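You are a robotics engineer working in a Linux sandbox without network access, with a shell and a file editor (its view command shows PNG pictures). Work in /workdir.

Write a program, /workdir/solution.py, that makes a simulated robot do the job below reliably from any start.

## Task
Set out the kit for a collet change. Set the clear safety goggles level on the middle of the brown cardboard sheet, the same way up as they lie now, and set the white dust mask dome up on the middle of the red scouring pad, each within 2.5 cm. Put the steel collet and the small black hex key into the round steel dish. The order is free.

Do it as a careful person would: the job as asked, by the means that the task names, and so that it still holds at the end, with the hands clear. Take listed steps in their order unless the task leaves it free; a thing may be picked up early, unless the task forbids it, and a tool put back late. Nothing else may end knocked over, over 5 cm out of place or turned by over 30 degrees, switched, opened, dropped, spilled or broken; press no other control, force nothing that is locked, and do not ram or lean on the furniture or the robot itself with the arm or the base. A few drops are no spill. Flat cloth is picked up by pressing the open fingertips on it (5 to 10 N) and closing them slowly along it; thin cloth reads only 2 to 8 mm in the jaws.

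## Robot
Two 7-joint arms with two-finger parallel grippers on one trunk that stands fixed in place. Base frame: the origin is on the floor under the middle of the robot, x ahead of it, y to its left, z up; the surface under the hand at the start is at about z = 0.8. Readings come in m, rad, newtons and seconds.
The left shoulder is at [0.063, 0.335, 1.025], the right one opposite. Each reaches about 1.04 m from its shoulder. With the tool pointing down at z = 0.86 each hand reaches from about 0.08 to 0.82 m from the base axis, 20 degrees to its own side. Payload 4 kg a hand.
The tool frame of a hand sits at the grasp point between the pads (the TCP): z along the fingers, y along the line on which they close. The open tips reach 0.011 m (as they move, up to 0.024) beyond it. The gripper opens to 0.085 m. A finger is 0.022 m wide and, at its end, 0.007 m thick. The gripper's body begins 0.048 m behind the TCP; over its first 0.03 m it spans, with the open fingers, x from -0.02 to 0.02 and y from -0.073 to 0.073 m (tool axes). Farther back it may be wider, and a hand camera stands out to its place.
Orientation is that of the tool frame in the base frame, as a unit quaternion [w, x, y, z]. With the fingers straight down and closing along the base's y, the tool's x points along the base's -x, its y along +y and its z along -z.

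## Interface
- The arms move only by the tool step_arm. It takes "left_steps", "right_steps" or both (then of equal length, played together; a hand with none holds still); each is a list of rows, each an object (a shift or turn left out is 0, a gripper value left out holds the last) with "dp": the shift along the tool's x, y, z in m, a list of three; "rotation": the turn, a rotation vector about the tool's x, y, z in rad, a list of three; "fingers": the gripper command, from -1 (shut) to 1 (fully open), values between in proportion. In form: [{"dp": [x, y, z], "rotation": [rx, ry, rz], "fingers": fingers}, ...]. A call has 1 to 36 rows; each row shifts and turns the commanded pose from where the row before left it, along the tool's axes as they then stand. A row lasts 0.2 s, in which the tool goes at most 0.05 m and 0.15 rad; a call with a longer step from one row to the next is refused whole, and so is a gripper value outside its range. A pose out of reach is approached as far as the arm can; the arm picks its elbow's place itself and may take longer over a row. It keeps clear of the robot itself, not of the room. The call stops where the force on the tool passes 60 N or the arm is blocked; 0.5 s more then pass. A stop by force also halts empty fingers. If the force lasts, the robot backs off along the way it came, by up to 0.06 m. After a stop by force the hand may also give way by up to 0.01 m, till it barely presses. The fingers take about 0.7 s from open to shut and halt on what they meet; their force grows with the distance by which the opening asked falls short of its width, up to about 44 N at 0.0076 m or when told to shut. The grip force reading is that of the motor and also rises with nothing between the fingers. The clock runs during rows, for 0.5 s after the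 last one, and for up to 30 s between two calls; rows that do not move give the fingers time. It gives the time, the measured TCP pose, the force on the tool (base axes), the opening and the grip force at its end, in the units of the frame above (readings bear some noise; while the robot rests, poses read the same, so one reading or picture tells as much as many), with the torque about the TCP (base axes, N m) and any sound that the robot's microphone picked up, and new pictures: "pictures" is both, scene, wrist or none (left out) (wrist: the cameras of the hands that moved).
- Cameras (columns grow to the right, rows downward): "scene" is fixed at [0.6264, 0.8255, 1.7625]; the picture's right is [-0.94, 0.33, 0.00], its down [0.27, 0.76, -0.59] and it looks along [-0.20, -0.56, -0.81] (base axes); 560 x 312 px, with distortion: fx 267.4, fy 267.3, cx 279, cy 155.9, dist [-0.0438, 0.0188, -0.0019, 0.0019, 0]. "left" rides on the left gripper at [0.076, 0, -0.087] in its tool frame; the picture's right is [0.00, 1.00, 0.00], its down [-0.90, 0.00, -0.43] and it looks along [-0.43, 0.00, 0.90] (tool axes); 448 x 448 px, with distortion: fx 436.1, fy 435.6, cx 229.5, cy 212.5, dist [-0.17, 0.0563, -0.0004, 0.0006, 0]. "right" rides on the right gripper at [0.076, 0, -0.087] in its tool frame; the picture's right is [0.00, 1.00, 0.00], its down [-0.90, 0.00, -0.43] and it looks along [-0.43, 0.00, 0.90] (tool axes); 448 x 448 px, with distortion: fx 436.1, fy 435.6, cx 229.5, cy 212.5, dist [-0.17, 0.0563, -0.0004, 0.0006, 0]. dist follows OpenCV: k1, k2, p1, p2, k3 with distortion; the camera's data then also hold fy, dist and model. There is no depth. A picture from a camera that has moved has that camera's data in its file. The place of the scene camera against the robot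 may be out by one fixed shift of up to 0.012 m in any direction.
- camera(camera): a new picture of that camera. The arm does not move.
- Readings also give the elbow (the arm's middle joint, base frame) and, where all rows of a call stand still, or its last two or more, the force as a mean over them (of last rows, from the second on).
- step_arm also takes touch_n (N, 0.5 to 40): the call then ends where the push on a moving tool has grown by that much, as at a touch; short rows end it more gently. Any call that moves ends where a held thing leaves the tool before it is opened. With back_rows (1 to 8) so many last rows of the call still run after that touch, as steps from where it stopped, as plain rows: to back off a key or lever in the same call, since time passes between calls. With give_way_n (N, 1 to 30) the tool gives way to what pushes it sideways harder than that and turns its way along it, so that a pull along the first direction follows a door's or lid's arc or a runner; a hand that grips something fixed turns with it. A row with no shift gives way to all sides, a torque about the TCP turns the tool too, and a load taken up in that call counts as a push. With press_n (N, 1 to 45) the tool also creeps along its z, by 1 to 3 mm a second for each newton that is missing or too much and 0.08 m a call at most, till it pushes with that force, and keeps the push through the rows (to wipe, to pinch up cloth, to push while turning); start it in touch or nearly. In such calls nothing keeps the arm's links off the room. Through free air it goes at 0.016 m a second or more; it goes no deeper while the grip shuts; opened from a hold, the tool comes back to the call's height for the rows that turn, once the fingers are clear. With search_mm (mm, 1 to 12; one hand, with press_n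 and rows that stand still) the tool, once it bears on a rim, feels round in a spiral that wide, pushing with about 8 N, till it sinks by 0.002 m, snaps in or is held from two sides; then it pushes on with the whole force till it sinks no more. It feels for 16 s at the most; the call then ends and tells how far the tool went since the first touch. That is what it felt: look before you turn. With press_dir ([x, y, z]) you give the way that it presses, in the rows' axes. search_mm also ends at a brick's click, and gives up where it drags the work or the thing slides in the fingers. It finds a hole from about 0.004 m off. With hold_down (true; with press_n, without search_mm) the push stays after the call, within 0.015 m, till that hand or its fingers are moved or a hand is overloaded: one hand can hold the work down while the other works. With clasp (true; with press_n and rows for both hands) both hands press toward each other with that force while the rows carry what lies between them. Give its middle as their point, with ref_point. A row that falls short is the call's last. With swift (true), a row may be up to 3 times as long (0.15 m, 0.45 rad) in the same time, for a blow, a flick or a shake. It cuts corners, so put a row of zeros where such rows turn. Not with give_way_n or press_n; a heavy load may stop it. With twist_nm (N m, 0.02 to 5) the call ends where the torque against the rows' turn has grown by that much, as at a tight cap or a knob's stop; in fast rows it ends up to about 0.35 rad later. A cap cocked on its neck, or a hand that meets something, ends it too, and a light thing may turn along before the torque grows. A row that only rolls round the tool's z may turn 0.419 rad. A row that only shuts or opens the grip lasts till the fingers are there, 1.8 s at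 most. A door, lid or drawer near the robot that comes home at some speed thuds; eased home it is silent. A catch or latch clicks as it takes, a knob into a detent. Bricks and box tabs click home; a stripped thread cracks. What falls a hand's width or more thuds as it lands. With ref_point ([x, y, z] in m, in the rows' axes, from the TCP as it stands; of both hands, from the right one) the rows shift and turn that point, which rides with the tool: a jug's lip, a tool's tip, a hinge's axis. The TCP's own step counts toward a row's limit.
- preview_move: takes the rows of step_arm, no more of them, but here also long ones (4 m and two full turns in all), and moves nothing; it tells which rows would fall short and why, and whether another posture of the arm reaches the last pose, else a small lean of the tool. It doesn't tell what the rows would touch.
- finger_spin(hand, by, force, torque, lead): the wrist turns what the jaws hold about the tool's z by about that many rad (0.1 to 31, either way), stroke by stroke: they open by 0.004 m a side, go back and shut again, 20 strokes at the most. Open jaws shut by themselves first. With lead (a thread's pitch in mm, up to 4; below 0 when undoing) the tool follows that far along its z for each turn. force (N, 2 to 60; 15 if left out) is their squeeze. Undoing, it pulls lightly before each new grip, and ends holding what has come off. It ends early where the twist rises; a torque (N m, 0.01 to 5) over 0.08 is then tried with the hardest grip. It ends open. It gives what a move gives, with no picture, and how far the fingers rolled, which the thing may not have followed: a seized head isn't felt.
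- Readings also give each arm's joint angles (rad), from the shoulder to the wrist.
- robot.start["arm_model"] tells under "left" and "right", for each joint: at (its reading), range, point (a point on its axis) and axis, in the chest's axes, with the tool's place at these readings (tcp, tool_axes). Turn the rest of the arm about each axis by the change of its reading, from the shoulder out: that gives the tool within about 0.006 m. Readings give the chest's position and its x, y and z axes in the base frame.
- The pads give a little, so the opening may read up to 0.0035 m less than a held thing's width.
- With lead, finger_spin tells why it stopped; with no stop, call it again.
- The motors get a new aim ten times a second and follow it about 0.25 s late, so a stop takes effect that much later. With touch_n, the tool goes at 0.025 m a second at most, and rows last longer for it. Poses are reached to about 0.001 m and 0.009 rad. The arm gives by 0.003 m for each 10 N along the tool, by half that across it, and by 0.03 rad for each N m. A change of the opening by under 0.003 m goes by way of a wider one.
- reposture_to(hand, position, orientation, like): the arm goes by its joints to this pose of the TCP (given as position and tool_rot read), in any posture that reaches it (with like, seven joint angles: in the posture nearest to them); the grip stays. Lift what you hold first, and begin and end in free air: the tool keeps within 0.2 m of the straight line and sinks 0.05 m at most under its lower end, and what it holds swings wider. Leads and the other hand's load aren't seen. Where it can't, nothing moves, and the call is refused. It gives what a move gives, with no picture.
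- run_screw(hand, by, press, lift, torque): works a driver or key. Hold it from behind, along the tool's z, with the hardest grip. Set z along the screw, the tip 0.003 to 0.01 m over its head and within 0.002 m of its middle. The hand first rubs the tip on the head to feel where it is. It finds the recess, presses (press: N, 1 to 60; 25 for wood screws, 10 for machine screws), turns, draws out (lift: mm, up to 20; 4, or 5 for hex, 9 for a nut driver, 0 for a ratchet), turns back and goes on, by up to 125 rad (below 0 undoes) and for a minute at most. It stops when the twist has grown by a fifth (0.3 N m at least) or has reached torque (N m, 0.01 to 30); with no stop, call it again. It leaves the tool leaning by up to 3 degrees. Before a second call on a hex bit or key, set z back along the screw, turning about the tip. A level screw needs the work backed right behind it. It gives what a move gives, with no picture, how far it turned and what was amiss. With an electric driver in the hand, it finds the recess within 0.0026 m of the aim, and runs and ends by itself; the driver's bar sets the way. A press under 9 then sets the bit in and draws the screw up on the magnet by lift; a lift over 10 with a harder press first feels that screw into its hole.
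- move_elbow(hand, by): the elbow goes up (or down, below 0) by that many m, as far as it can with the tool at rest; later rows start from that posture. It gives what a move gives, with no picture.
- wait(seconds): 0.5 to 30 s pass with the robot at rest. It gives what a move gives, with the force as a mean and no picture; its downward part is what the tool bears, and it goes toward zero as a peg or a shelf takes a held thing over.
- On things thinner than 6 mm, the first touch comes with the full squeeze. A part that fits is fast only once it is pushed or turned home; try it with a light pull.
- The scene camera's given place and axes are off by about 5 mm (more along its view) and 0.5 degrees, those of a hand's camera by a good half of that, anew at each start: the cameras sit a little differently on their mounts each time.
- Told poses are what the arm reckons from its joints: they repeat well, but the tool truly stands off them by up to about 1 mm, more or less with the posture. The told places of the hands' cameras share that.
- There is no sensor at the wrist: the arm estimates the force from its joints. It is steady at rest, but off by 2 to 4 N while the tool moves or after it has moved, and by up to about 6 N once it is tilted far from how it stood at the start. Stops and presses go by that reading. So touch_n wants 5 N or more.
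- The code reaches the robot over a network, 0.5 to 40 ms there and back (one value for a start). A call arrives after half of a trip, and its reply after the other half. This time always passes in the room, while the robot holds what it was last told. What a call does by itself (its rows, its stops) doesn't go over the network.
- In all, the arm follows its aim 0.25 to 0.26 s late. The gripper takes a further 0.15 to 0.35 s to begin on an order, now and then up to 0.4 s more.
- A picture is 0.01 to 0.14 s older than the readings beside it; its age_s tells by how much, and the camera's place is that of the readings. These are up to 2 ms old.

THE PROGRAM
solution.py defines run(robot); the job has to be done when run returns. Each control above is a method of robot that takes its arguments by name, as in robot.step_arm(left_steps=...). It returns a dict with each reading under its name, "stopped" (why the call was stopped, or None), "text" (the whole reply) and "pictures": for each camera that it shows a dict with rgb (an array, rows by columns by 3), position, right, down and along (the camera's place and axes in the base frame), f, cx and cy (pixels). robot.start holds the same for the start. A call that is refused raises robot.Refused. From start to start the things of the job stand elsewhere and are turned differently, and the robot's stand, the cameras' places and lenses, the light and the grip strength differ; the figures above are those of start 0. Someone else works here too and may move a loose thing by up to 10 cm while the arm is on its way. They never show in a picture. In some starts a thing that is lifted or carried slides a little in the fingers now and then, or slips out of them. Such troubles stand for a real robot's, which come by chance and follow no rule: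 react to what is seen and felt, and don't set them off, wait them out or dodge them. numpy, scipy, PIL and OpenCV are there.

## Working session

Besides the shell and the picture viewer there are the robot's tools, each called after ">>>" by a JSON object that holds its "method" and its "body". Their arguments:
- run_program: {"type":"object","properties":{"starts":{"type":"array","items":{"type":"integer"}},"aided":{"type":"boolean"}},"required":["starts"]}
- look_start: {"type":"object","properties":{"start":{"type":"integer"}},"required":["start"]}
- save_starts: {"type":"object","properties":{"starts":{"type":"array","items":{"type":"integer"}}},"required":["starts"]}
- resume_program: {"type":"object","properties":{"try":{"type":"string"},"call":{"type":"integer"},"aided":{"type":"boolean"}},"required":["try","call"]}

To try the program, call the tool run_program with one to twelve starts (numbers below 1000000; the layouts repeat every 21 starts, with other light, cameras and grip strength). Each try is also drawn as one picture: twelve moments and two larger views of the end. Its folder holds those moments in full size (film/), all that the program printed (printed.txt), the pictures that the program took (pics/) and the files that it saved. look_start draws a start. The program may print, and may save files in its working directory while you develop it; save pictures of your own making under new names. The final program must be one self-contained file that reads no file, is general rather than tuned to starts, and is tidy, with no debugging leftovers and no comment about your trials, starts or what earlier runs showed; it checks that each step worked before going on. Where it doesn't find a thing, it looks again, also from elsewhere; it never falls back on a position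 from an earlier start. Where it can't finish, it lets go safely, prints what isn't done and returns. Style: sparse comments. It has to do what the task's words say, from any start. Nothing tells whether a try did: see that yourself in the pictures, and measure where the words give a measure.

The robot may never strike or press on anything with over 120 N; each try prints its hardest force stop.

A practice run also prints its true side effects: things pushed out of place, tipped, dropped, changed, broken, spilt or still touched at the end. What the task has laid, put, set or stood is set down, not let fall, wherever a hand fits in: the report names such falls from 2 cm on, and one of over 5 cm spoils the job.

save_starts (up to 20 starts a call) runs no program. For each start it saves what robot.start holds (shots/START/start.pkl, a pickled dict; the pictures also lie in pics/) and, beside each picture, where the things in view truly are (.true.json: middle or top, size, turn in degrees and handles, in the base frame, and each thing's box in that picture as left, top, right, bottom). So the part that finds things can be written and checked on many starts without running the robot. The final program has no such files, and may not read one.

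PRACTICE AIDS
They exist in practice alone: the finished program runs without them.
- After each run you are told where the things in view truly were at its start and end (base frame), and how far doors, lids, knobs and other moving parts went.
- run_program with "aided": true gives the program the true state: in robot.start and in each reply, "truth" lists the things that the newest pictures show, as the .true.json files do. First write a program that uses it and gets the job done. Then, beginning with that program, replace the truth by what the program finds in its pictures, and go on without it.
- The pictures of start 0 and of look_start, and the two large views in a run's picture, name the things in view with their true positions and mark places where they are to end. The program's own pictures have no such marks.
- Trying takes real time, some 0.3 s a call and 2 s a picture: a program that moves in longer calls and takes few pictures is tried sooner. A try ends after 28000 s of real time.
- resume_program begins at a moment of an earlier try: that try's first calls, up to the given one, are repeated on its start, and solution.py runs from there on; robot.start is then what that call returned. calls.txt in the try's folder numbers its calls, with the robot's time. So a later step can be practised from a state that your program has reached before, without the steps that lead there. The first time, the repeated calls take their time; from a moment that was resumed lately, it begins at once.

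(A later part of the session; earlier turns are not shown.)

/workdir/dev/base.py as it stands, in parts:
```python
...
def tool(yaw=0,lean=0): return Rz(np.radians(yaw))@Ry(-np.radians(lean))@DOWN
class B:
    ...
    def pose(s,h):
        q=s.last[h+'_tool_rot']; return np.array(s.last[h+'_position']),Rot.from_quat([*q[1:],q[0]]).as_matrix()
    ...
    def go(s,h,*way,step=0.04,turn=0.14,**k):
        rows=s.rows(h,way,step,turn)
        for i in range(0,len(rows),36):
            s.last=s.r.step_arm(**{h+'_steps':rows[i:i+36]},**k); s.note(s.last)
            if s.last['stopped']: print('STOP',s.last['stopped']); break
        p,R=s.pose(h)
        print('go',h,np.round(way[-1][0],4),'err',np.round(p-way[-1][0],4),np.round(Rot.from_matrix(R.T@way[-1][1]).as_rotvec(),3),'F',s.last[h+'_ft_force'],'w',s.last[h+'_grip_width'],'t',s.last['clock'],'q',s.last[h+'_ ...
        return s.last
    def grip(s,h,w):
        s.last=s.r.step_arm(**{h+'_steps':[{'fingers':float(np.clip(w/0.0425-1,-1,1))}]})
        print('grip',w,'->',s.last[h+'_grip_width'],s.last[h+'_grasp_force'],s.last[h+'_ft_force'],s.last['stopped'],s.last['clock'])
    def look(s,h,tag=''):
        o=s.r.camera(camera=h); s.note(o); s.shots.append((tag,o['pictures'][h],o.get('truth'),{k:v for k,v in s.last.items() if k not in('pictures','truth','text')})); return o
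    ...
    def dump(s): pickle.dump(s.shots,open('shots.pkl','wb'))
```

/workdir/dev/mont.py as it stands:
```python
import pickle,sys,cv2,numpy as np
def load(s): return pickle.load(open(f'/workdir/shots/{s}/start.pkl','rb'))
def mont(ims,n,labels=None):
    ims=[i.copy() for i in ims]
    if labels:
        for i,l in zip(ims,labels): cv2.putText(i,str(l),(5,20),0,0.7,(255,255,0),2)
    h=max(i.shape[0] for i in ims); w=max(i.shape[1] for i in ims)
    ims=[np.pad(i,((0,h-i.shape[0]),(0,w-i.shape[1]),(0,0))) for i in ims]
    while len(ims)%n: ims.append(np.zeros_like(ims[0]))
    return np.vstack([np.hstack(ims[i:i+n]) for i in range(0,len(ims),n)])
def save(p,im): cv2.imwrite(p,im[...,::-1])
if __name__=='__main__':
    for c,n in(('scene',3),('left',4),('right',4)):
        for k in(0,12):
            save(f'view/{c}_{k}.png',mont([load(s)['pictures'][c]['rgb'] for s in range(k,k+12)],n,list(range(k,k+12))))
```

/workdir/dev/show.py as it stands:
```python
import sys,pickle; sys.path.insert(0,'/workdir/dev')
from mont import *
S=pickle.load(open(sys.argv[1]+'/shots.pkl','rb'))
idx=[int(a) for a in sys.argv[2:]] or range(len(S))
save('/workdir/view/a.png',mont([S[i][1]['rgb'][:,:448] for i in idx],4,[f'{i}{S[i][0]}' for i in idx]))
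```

View /workdir/view/a.png

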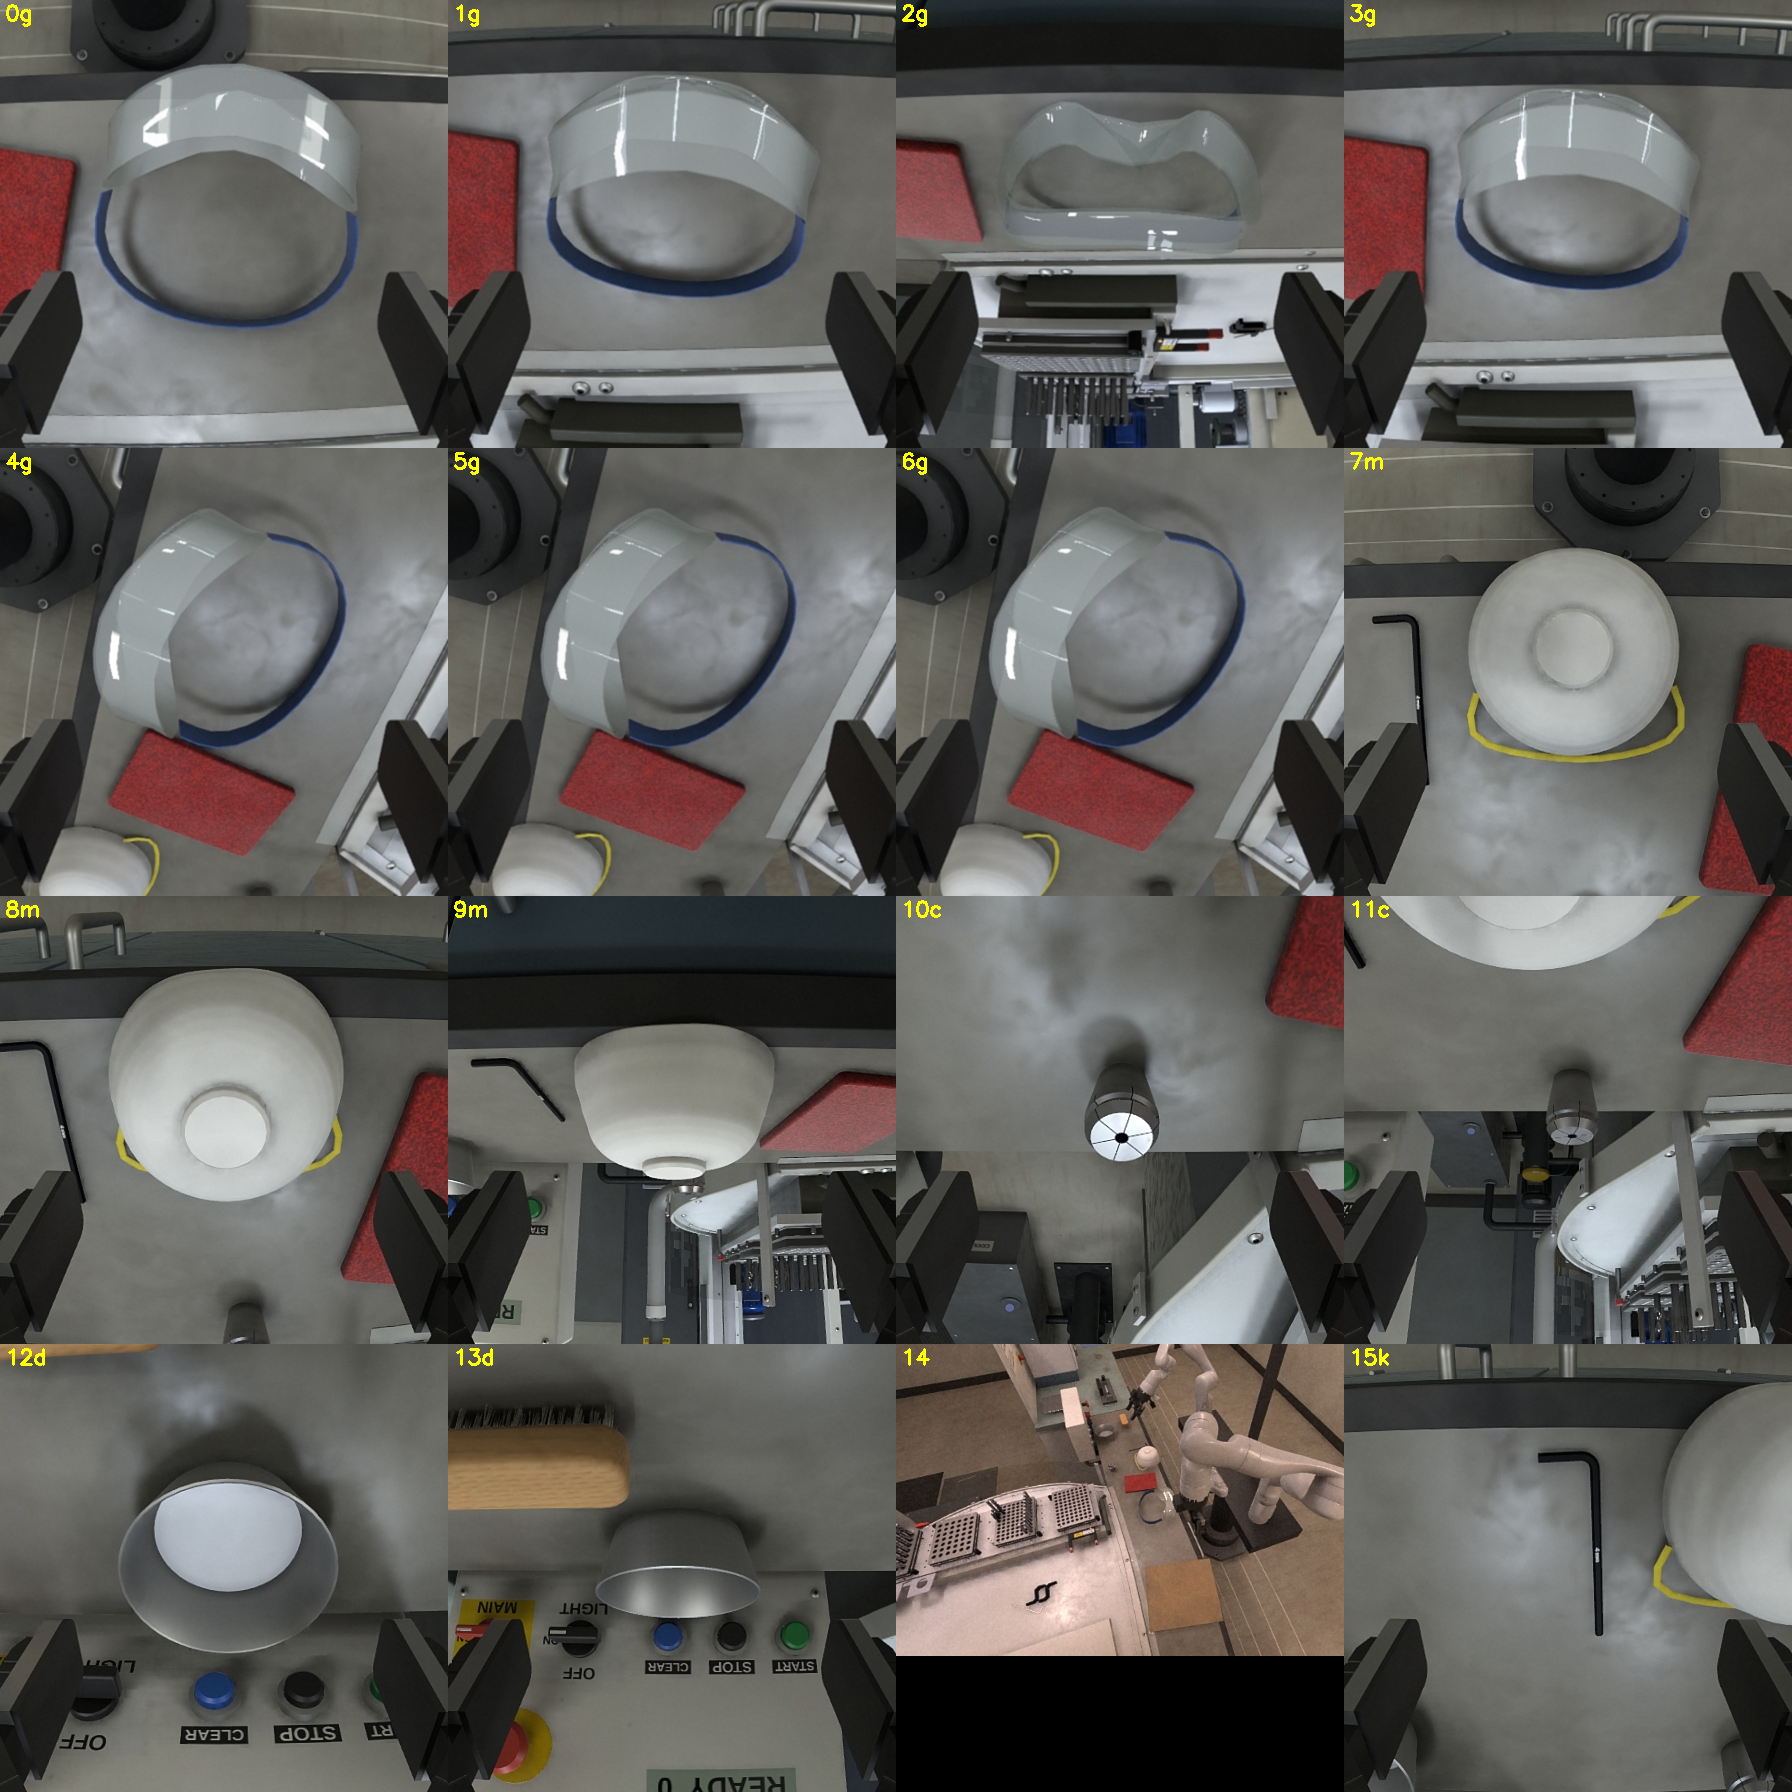

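View /workdir/runs/003_start0/film.png

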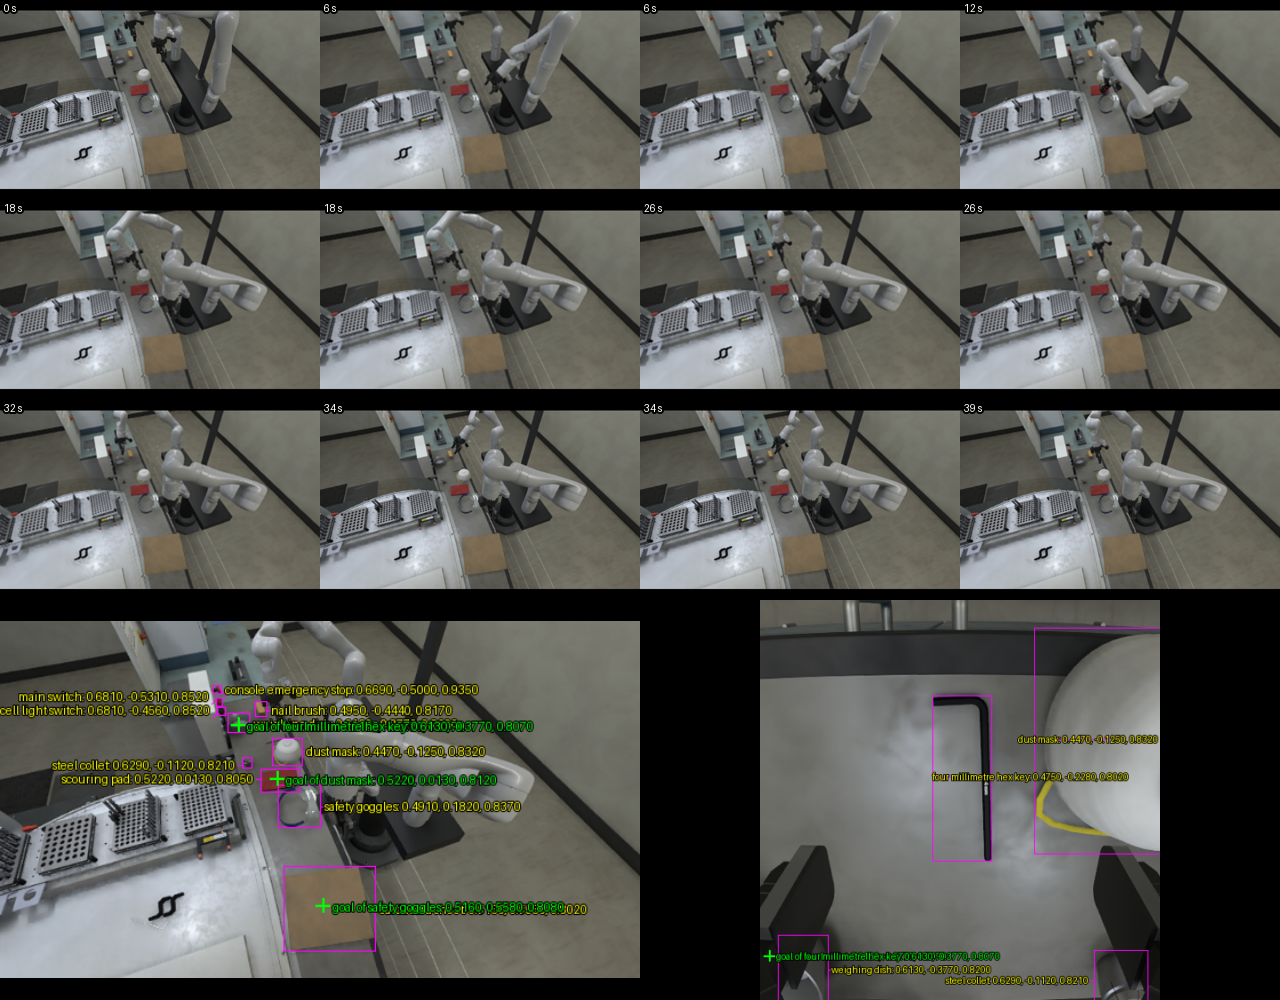

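```bash
cd /workdir; cat > dev/geo.py <<'E'
import numpy as np, cv2, pickle, json, sys
sys.path.insert(0,'/workdir/dev')
from mont import *
class Cam:
    def __init__(s,p):
        s.rgb=p['rgb']; s.at=np.array(p['position'],float); s.A=np.array([p['right'],p['down'],p['along']],float)
        s.K=np.array([[p['f'],0,p['cx']],[0,p['fy'],p['cy']],[0,0,1]]); s.d=np.array(p['dist'],float)
    def px(s,P):
        c=(np.asarray(P,float)-s.at)@s.A.T; z=np.maximum(c[...,2],1e-4); x=c[...,0]/z; y=c[...,1]/z; r=x*x+y*y
        k1,k2,p1,p2,k3=s.d; g=1+k1*r+k2*r*r
        u=x*g+2*p1*x*y+p2*(r+2*x*x); v=y*g+p1*(r+2*y*y)+2*p2*x*y
        return np.stack([u*s.K[0,0]+s.K[0,2],v*s.K[1,1]+s.K[1,2]],-1)
    def ray(s,uv):
        n=cv2.undistortPoints(np.array(uv,float).reshape(-1,1,2),s.K,s.d).reshape(-1,2)
        d=np.c_[n,np.ones(len(n))]@s.A; return d/np.linalg.norm(d,axis=1)[:,None]
    def on(s,uv,z,ax=2):
        d=s.ray(uv); return s.at+d*((z-s.at[ax])/d[:,ax])[:,None]
    def ortho(s,c,z,half,res,yaw=0):
        t=np.arange(-half,half+1e-9,res); X,Y=np.meshgrid(t,t,indexing='ij'); a=np.radians(yaw)
        P=np.stack([c[0]+X*np.cos(a)-Y*np.sin(a),c[1]+X*np.sin(a)+Y*np.cos(a),np.full_like(X,z)],-1); u=s.px(P).astype(np.float32)
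        return cv2.remap(s.rgb,u[...,0],u[...,1],cv2.INTER_CUBIC)
def tri(obs):
    A=np.zeros((3,3)); b=np.zeros(3)
    for c,uv,*o in obs:
        d=c.ray(uv)[0]; M=np.eye(3)-np.outer(d,d); A+=M; b+=M@(c.at-(np.array(o[0]) if o else 0))
    P=np.linalg.solve(A,b); return P.round(4),[ (c.px(P+(np.array(o[0]) if o else 0))-uv).round(1) for c,uv,*o in obs]
def grid(im,half,res,step=0.01):
    im=im.copy(); n=im.shape[0]; o=im.copy()
    for k in range(-int(half/step),int(half/step)+1):
        i=int(round((k*step+half)/res)); col=(255,0,0) if k==0 else (0,255,255) if k%5==0 else (0,160,0)
        cv2.line(o,(i,0),(i,n),col,1); cv2.line(o,(0,i),(n,i),col,1)
    return cv2.addWeighted(im,0.75,o,0.25,0)
def truth(s):
    T={}
    for c in('scene','left','right'):
        for t in json.load(open(f'/workdir/shots/{s}/pics/000_{c}.true.json'))['things']: T[t['name']]=t
    return T
E
cat > dev/m1.py <<'E'
from geo import *
S=pickle.load(open('/workdir/runs/003_start0/shots.pkl','rb')); C=[Cam(s[1]) for s in S]
h=0.1;r=0.00036
ims=[grid(C[i].ortho([0.491,0.182],z,h,r,-5),h,r) for i,z in((0,0.874),(4,0.874),(0,0.838),(4,0.838))]
h=0.07;r=0.00025
ims+=[grid(C[12].ortho([0.613,-0.377],z,h,r),h,r) for z in(0.841,0.802)]
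ims+=[grid(C[7].ortho([0.447,-0.125],z,h,r,2),h,r) for z in(0.863,0.803)]
ims+=[grid(C[15].ortho([0.475,-0.228],0.802,h,r,3),h,r)]
save('/workdir/view/a.png',mont(ims,3))
print('post top',tri([(C[9],(767-448,1303-896)),(C[11],(1701-1344,1325-896))]))
print('post screw',tri([(C[9],(767-448,1298-896)),(C[11],(1699-1344,1312-896))]))
print('post base',tri([(C[9],(762-448,1168-896)),(C[11],(1681-1344,1125-896))]))
print('console corner',C[9].on((573-448,1335-896),0.694,0))
c=Cam(load(4)['pictures']['right']); print(c.on([(278,876-448),(33,872-448)],0.644,0))
c=Cam(load(17)['pictures']['scene']); print(c.on([(1481-1120,447-312),(1512-1120,443-312),(1571-1120,545-312),(1540-1120,555-312)],1.02))
c=Cam(load(11)['pictures']['scene']); print(c.on([(1137-1120,1105-936),(1262-1120,1129-936),(1250-1120,1152-936)],1.02))
E
cd dev; python3 m1.py
```

```text
post top (array([ 0.7016, -0.0263,  0.9478]), [array([0.6, 0.5]), array([-1. , -0.8])])
post screw (array([ 0.6852, -0.0303,  0.9408]), [array([-0.3, -0.2]), array([0.6, 0.4])])
post base (array([ 0.6949, -0.0255,  0.798 ]), [array([0.2, 0. ]), array([-0.3, -0. ])])
console corner [[ 0.694      -0.23365365  0.97990478]]
[[ 0.644      -0.30464825  0.99403766]
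 [ 0.644      -0.50454862  0.99617596]]
[[ 0.59216068 -0.32561378  1.02      ]
 [ 0.67744851 -0.33496635  1.02      ]
 [ 0.6546097  -0.63486135  1.02      ]
 [ 0.58013196 -0.63612294  1.02      ]]
[[ 0.59961673 -0.54313536  1.02      ]
 [ 0.6152209  -0.2271617   1.02      ]
 [ 0.67590826 -0.22873906  1.02      ]]
```

View /workdir/view/a.png

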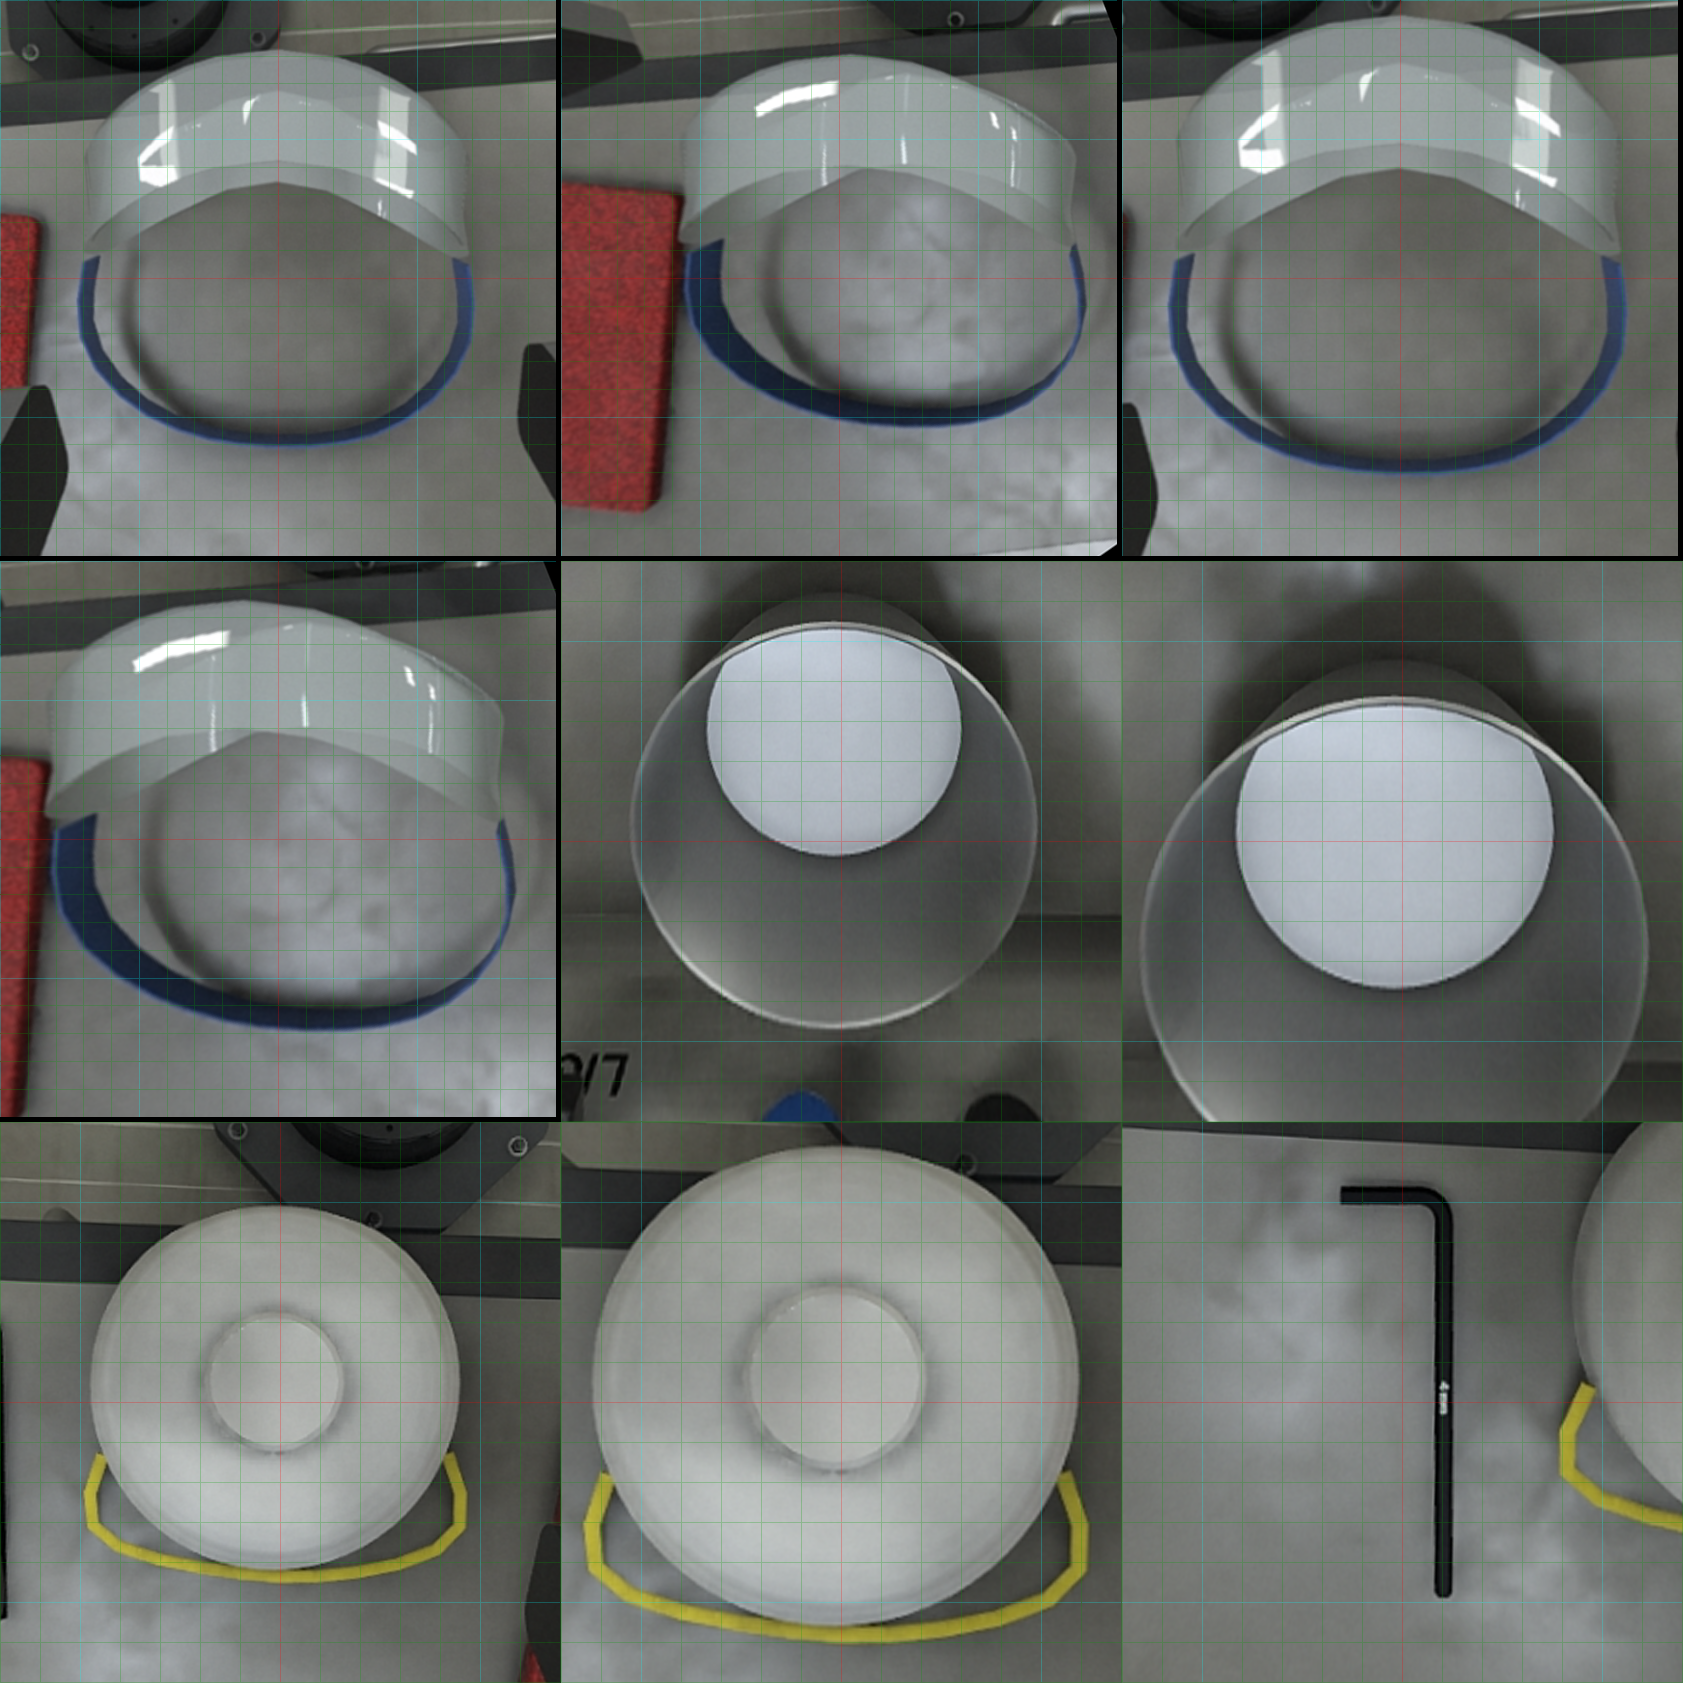

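```bash
cd /workdir; cat dev/base.py > solution.py; cat >> solution.py <<'E'
def P(xy,z): return np.array([xy[0],xy[1],z])
def U(a): return np.array([np.cos(np.radians(a)),np.sin(np.radians(a)),0])
def run(robot):
    b=B(robot)
    def say(n): t=b.T[n]; print('   >>',n,t['centre'],t['yaw'],t['tilt'],t['foot_top_z'])
    t=b.T['safety goggles']; a=t['yaw']+90; g=np.array(t['centre'])-0.057*U(a); R=tool((a-90+15)%180-15)
    h='left'
    b.go(h,(P(g,0.96),R)); b.look(h,'g')
    b.go(h,(P(g,0.86),R),step=0.02); b.grip(h,0); b.look(h,'g'); say('safety goggles')
    b.go(h,(P(g,0.885),R),step=0.01); b.look(h,'g'); say('safety goggles')
    d=np.array(b.T['cardboard sheet']['centre'])-0.057*U(a)
    b.go(h,(P(d,0.885),R),step=0.02); b.look(h,'g'); say('safety goggles')
    b.go(h,(P(d,0.865),R),step=0.005); b.grip(h,0.08); b.go(h,(P(d,1.0),R),step=0.02); b.look(h,'g'); say('safety goggles')
    h='right'; R=tool()
    t=b.T['dust mask']; a=t['yaw']+90; g=np.array(t['centre'])-0.006*U(a)
    b.go(h,(P(g,0.93),R)); b.grip(h,0.05)
    b.go(h,(P(g,0.879),R),step=0.01); b.look(h,'m'); b.grip(h,0); b.look(h,'m'); say('dust mask')
    b.go(h,(P(g,0.905),R),step=0.01); b.look(h,'m'); say('dust mask')
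    d=np.array(b.T['scouring pad']['centre'])
    b.go(h,(P(d,0.905),R),step=0.02); b.look(h,'m'); say('dust mask')
    b.go(h,(P(d,0.888),R),step=0.005); b.grip(h,0.05); b.go(h,(P(d,0.95),R),step=0.02); b.look(h,'m'); say('dust mask')
    K='four millimetre hex key'
    t=b.T[K]; a=t['yaw']; g=np.array(t['centre'])+0.0118*U(a+90)+0.005*U(a); R=tool(a)
    b.go(h,(P(g,0.95),R)); b.grip(h,0.025); b.go(h,(P(g,0.835),R),step=0.02)
    o=b.go(h,(P(g,0.815),R),step=0.002,touch_n=6); print(o['text'][:300])
    p,_=b.pose(h); b.go(h,(P(g,0.8255),R),step=0.002); b.grip(h,0); b.look(h,'k'); say(K)
    b.go(h,(P(g,0.90),R),step=0.01); b.look(h,'k'); say(K)
    t=b.T['weighing dish']; d=np.array(t['centre'])
    R=tool(0,24); bend=P(d+[-0.035,0.004,0],0.807)
    q=bend-R@np.array([0.054,0,0.0235])
    b.go(h,(q+[0,0,0.055],R),step=0.02); b.go(h,(q+[0,0,0.003],R),step=0.005); b.look(h,'k'); say(K)
    b.grip(h,0.014); b.go(h,(q-R[:,2]*0.08,R),step=0.01); b.look(h,'k'); say(K); say('weighing dish')
    g=np.array(b.T['steel collet']['centre']); R=tool(0,15)
    b.go(h,(P(g-[0.03,0,0],0.93),R)); b.grip(h,0.055); b.go(h,(P(g,0.845),R),step=0.01); b.grip(h,0); b.go(h,(P(g,0.90),R),step=0.01); b.look(h,'c'); say('steel collet')
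    e=d+[0,-0.02,0]
    b.go(h,(P(e,0.90),R),step=0.02); b.go(h,(P(e,0.847),R),step=0.005,touch_n=6); say('steel collet'); b.grip(h,0.04); b.go(h,(P(e-[0.02,0,0],0.92),R),step=0.01); b.look(h,'c'); say('steel collet'); say(K); say('weighing dish')
    b.dump()
E
```

```text
(no output)
```

>>> {"method": "run_program", "body": {"starts": [0], "aided": true}}

```text
start 0: the program ran to its end; ended at 71 s after 53 calls; force stops 0; side effects: none; picture: runs/004_start0/film.png
truly, at the start (base frame, m): safety goggles middle [0.491, 0.182, 0.837], turned -95.0 degrees; cardboard sheet middle [0.516, 0.558, 0.802], turned 169.0 degrees; dust mask middle [0.447, -0.125, 0.832], turned -88.0 degrees; scouring pad middle [0.522, 0.013, 0.805], turned -10.0 degrees; steel collet middle [0.629, -0.112, 0.821], turned 44.0 degrees; weighing dish middle [0.613, -0.377, 0.82], turned -150.0 degrees; four millimetre hex key middle [0.475, -0.228, 0.802], turned 3.0 degrees; nail brush middle [0.495, -0.444, 0.817], turned -90.0 degrees; green start button middle [0.686, -0.285, 0.85], slid to -0.0 (shut 0.0, open 0.004); black stop button middle [0.686, -0.335, 0.85], slid to -0.0 (shut 0.0, open 0.004); console emergency stop middle [0.669, -0.5, 0.935], slid to 0.0 (shut 0.0, open 0.008); blue count clear button middle [0.686, -0.385, 0.85], slid to -0.0 (shut 0.0, open 0.004); cell light switch middle [0.681, -0.456, 0.852], turned to 90.0 degrees (shut 0.0, open 90.0); main switch middle [0.681, -0.531, 0.852], turned to 90.0 degrees (shut 0.0, open 90.0)
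truly, at the end (base frame, m): safety goggles middle [0.516, 0.559, 0.842], turned -90.0 degrees; cardboard sheet middle [0.516, 0.558, 0.802], turned 169.0 degrees; dust mask middle [0.528, 0.021, 0.84], turned -88.0 degrees; scouring pad middle [0.522, 0.013, 0.804], turned -10.0 degrees; steel collet middle [0.612, -0.4, 0.825], turned 43.0 degrees; weighing dish middle [0.612, -0.382, 0.82], turned -152.0 degrees; four millimetre hex key middle [0.622, -0.384, 0.827], turned 1.0 degrees; blue count clear button middle [0.686, -0.385, 0.85], slid to -0.0 (shut 0.0, open 0.004); cell light switch middle [0.681, -0.456, 0.852], turned to 90.0 degrees (shut 0.0, open 90.0); console emergency stop middle [0.669, -0.5, 0.935], slid to 0.0 (shut 0.0, open 0.008); black stop button middle [0.686, -0.335, 0.85], slid to -0.0 (shut 0.0, open 0.004); nail brush middle [0.495, -0.444, 0.817], turned -90.0 degrees; green start button middle [0.686, -0.285, 0.85], slid to -0.0 (shut 0.0, open 0.004); main switch middle [0.681, -0.531, 0.852], turned to 90.0 degrees (shut 0.0, open 90.0)
truly, parts that move: green start button slides from 0 (shut) to 4 (open) mm: -0 at the start, -0 to -0 on the way, -0 at the end; black stop button slides from 0 (shut) to 4 (open) mm: -0 at the start, -0 to -0 on the way, -0 at the end; console emergency stop slides from 0 (shut) to 8 (open) mm: 0 at the start, 0 to 0 on the way, 0 at the end; blue count clear button slides from 0 (shut) to 4 (open) mm: -0 at the start, -0 to -0 on the way, -0 at the end; cell light switch turns from 0 (shut) to 90 (open) degrees: 90 at the start, 90 to 90 on the way, 90 at the end; main switch turns from 0 (shut) to 90 (open) degrees: 90 at the start, 90 to 90 on the way, 90 at the end; jaws drawer slides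 from 0 (shut) to 420 (open) mm: 0 at the start, 0 to 0 on the way, 0 at the end
8, 0.878] 3.0 1 [0.876, 0.88]
go right [ 0.6178 -0.373   0.9054] err [ 0.0004 -0.001   0.0001] [-0.004  0.004 -0.001] F [-1.7, 2.2, 1.5] w 0.004 t 46.0 q [-0.744, 0.747, -1.042, 1.782, 1.082, 0.731, 2.346]
go right [ 0.6178 -0.373   0.8534] err [-0.0006  0.0013  0.0003] [0.007 0.004 0.003] F [0.0, 1.6, 2.2] w 0.004 t 48.7 q [-0.684, 0.799, -0.925, 1.843, 1.222, 0.609, 2.218]
   >> four millimetre hex key [0.622, -0.383, 0.831] 0.0 24 [0.808, 0.854]
grip 0.014 -> 0.014 0.1 [-0.3, 0.6, 2.2] None 49.8
go right [ 0.5852 -0.373   0.9235] err [0.0006 0.0004 0.0005] [-0.004  0.    -0.001] F [-0.1, 1.8, 1.4] w 0.014 t 52.0 q [-0.813, 0.667, -1.093, 1.857, 1.021, 0.723, 2.363]
   >> four millimetre hex key [0.623, -0.384, 0.827] 0.0 24 [0.804, 0.85]
   >> weighing dish [0.611, -0.378, 0.82] -150.0 0 [0.8, 0.841]
go right [ 0.599 -0.112  0.93 ] err [-0.0002  0.0003 -0.0004] [-0.003 -0.001 -0.006] F [0.4, 0.7, 0.4] w 0.014 t 53.9 q [-0.082, 0.799, -0.991, 1.452, 0.923, 1.126, 2.066]
grip 0.055 -> 0.0552 0.1 [-1.0, 0.5, 0.2] None 55.8
go right [ 0.629 -0.112  0.845] err [ 0.0003 -0.0001 -0.0007] [-0.002 -0.005  0.002] F [-0.2, 1.5, 1.2] w 0.0552 t 58.1 q [-0.042, 0.942, -0.888, 1.447, 1.026, 0.995, 2.033]
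grip 0 -> 0.0316 43.9 [-1.1, 0.2, 0.9] None 59.4
go right [ 0.629 -0.112  0.9  ] err [ 0.0003 -0.0002 -0.0001] [-0.004  0.001  0.001] F [-0.3, 1.0, -0.6] w 0.0316 t 61.3 q [-0.058, 0.876, -0.948, 1.391, 0.965, 1.098, 2.096]
   >> steel collet [0.629, -0.112, 0.876] 44.0 1 [0.855, 0.897]
go right [ 0.613 -0.397  0.9  ] err [-0.0009  0.     -0.0007] [-0.004  0.003  0.003] F [-0.4, 1.6, -0.4] w 0.0316 t 64.9 q [-0.742, 0.822, -1.07, 1.62, 0.934, 0.951, 2.553]
STOP stopped in row 11 (right hand): the force on the tool changed by as much as was asked; the commanded pose now lies on the row's line, as far along as the tool got
go right [ 0.613 -0.397  0.847] err [-0.0001  0.0007  0.0041] [ 0.006 -0.003 -0.001] F [0.9, 1.3, -0.9] w 0.0316 t 67.9 q [-0.714, 0.883, -0.998, 1.665, 1.002, 0.855, 2.496]
   >> steel collet [0.612, -0.396, 0.825] 45.0 2 [0.804, 0.847]
grip 0.04 -> 0.04 0.0 [1.4, 2.4, 0.7] None 69.0
go right [ 0.593 -0.397  0.92 ] err [-0.0009 -0.0001 -0.0006] [-0.004 -0.003  0.001] F [0.5, 2.5, 0.9] w 0.04 t 71.1 q [-0.785, 0.768, -1.103, 1.655, 0.881, 0.967, 2.576]
   >> steel collet [0.612, -0.4, 0.825] 43.0 0 [0.804, 0.846]
   >> four millimetre hex key [0.622, -0.384, 0.827] 1.0 24 [0.804, 0.849]
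   >> weighing dish [0.612, -0.382, 0.82] -152.0 0 [0.8, 0.841]
```

```bash
cd /workdir; sed 's/ q \[.*//' runs/004_start0/printed.txt | head -52; python3 dev/show.py runs/004_start0 0 1 3 4 5 7 8 9 10 11 12 13 14 15
```

```text
go left [0.4342 0.187  0.96  ] err [-0.0006  0.0003  0.0005] [ 0.003 -0.     0.001] F [-2.2, 1.8, -0.2] w 0.0853 t 2.8
go left [0.4342 0.187  0.86  ] err [0.0001 0.0003 0.0002] [ 0.003 -0.     0.001] F [-1.1, 0.9, -0.6] w 0.0853 t 4.6
grip 0 -> 0.0444 44.1 [-1.4, 0.8, -0.2] None 6.6
   >> safety goggles [0.491, 0.182, 0.837] -95.0 1 [0.799, 0.876]
go left [0.4342 0.187  0.885 ] err [0.0005 0.0004 0.0003] [0.    0.    0.001] F [-0.9, 1.0, -1.4] w 0.0444 t 7.8
   >> safety goggles [0.491, 0.182, 0.862] -95.0 0 [0.823, 0.901]
go left [0.4592 0.563  0.885 ] err [ 0.0009 -0.0004  0.0001] [ 0.001 -0.001  0.001] F [-1.6, -0.6, -1.5] w 0.0444 t 12.2
   >> safety goggles [0.517, 0.558, 0.859] -90.0 0 [0.821, 0.897]
go left [0.4592 0.563  0.865 ] err [0.0006 0.     0.0026] [-0.006  0.    -0.002] F [-0.9, 0.4, 4.2] w 0.0444 t 13.7
grip 0.08 -> 0.0804 0.1 [-0.3, 0.7, -0.9] None 15.5
go left [0.4592 0.563  1.    ] err [-0.0002 -0.0003 -0.0026] [ 0.     0.003 -0.002] F [-2.1, -0.8, -1.6] w 0.0804 t 17.4
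   >> safety goggles [0.516, 0.559, 0.842] -90.0 1 [0.804, 0.881]
go right [ 0.441  -0.1252  0.93  ] err [0.0003 0.0001 0.0001] [-0.002  0.    -0.002] F [-0.9, 0.5, -0.3] w 0.0853 t 19.3
grip 0.05 -> 0.0504 0.1 [-1.4, 1.1, 0.3] None 20.6
go right [ 0.441  -0.1252  0.879 ] err [-0.0006  0.0005  0.0003] [0. 0. 0.] F [-0.4, 0.5, 0.7] w 0.0504 t 22.4
grip 0 -> 0.0196 37.2 [0.0, 0.4, 6.7] None 24.2
   >> dust mask [0.447, -0.119, 0.831] -89.0 1 [0.799, 0.864]
go right [ 0.441  -0.1252  0.905 ] err [-0.0004  0.0003 -0.0017] [ 0.004 -0.002  0.   ] F [-0.5, 1.7, -0.9] w 0.0168 t 25.4
   >> dust mask [0.447, -0.117, 0.853] -88.0 1 [0.821, 0.886]
go right [0.522 0.013 0.905] err [ 0.0002 -0.0012  0.0001] [0. 0. 0.] F [0.1, 0.5, 0.3] w 0.0168 t 27.8
   >> dust mask [0.528, 0.019, 0.855] -88.0 1 [0.823, 0.888]
go right [0.522 0.013 0.888] err [-0.0006  0.0006  0.0013] [0.004 0.002 0.002] F [-1.3, 1.3, 2.8] w 0.0168 t 29.1
grip 0.05 -> 0.0504 0.0 [0.1, 0.6, 1.1] None 30.4
go right [0.522 0.013 0.95 ] err [0.0001 0.0002 0.0005] [-0.004  0.     0.   ] F [-0.2, 0.4, 0.8] w 0.0504 t 31.9
   >> dust mask [0.528, 0.021, 0.84] -88.0 0 [0.809, 0.872]
go right [ 0.4794 -0.216   0.95  ] err [-0.0003  0.0004 -0.0002] [ 0.004 -0.002 -0.   ] F [-0.1, 0.0, 0.7] w 0.0504 t 33.7
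grip 0.025 -> 0.0252 0.0 [-0.8, 0.2, -0.1] None 35.0
go right [ 0.4794 -0.216   0.835 ] err [-0.0005 -0.0002 -0.0007] [ 0.004 -0.004 -0.   ] F [0.1, 0.7, 0.6] w 0.0252 t 36.7
STOP stopped in row 9 (right hand): the force on the tool changed by as much as was asked; the commanded pose now lies on the row's line, as far along as the tool got
go right [ 0.4794 -0.216   0.815 ] err [0.0004 0.0002 0.009 ] [-0.006  0.002 -0.   ] F [-1.6, 0.0, 1.7] w 0.0252 t 39.0
clock: 39.0
left_position: [0.459, 0.5631, 0.9971]
left_tool_rot: [0.001, -0.675, 0.738, 0.001]
left_ft_force: [-2.3, 1.8, -1.3]
left_ft_torque: [-0.24, -0.34, 0.0]
left_grip_width: 0.0804
left_grasp_force: 0.0
left_joint angles: [-0.422, 0.403, 0.159, 1.511, -0.063, 1.23, 2.248]
left_elbow: [0.209,
go right [ 0.4794 -0.216   0.8255] err [-0.0002 -0.001  -0.0008] [ 0.002  0.006 -0.   ] F [-0.9, 1.5, -1.0] w 0.0252 t 39.7
grip 0 -> 0.004 40.0 [-0.4, -0.3, -0.1] None 41.0
   >> four millimetre hex key [0.475, -0.229, 0.802] 3.0 0 [0.8, 0.804]
go right [ 0.4794 -0.216   0.9   ] err [-0.0002  0.0005  0.0007] [-0.004 -0.006 -0.   ] F [0.0, 1.2, 0.1] w 0.004 t 43.2
   >> four millimetre hex key [0.474, -0.228, 0.878] 3.0 1 [0.876, 0.88]
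go right [ 0.6178 -0.373   0.9054] err [ 0.0004 -0.001   0.0001] [-0.004  0.004 -0.001] F [-1.7, 2.2, 1.5] w 0.004 t 46.0
go right [ 0.6178 -0.373   0.8534] err [-0.0006  0.0013  0.0003] [0.007 0.004 0.003] F [0.0, 1.6, 2.2] w 0.004 t 48.7
   >> four millimetre hex key [0.622, -0.383, 0.831] 0.0 24 [0.808, 0.854]
grip 0.014 -> 0.014 0.1 [-0.3, 0.6, 2.2] None 49.8
go right [ 0.5852 -0.373   0.9235] err [0.0006 0.0004 0.0005] [-0.004  0.    -0.001] F [-0.1, 1.8, 1.4] w 0.014 t 52.0
   >> four millimetre hex key [0.623, -0.384, 0.827] 0.0 24 [0.804, 0.85]
   >> weighing dish [0.611, -0.378, 0.82] -150.0 0 [0.8, 0.841]
go right [ 0.599 -0.112  0.93 ] err [-0.0002  0.0003 -0.0004] [-0.003 -0.001 -0.006] F [0.4, 0.7, 0.4] w 0.014 t 53.9
```

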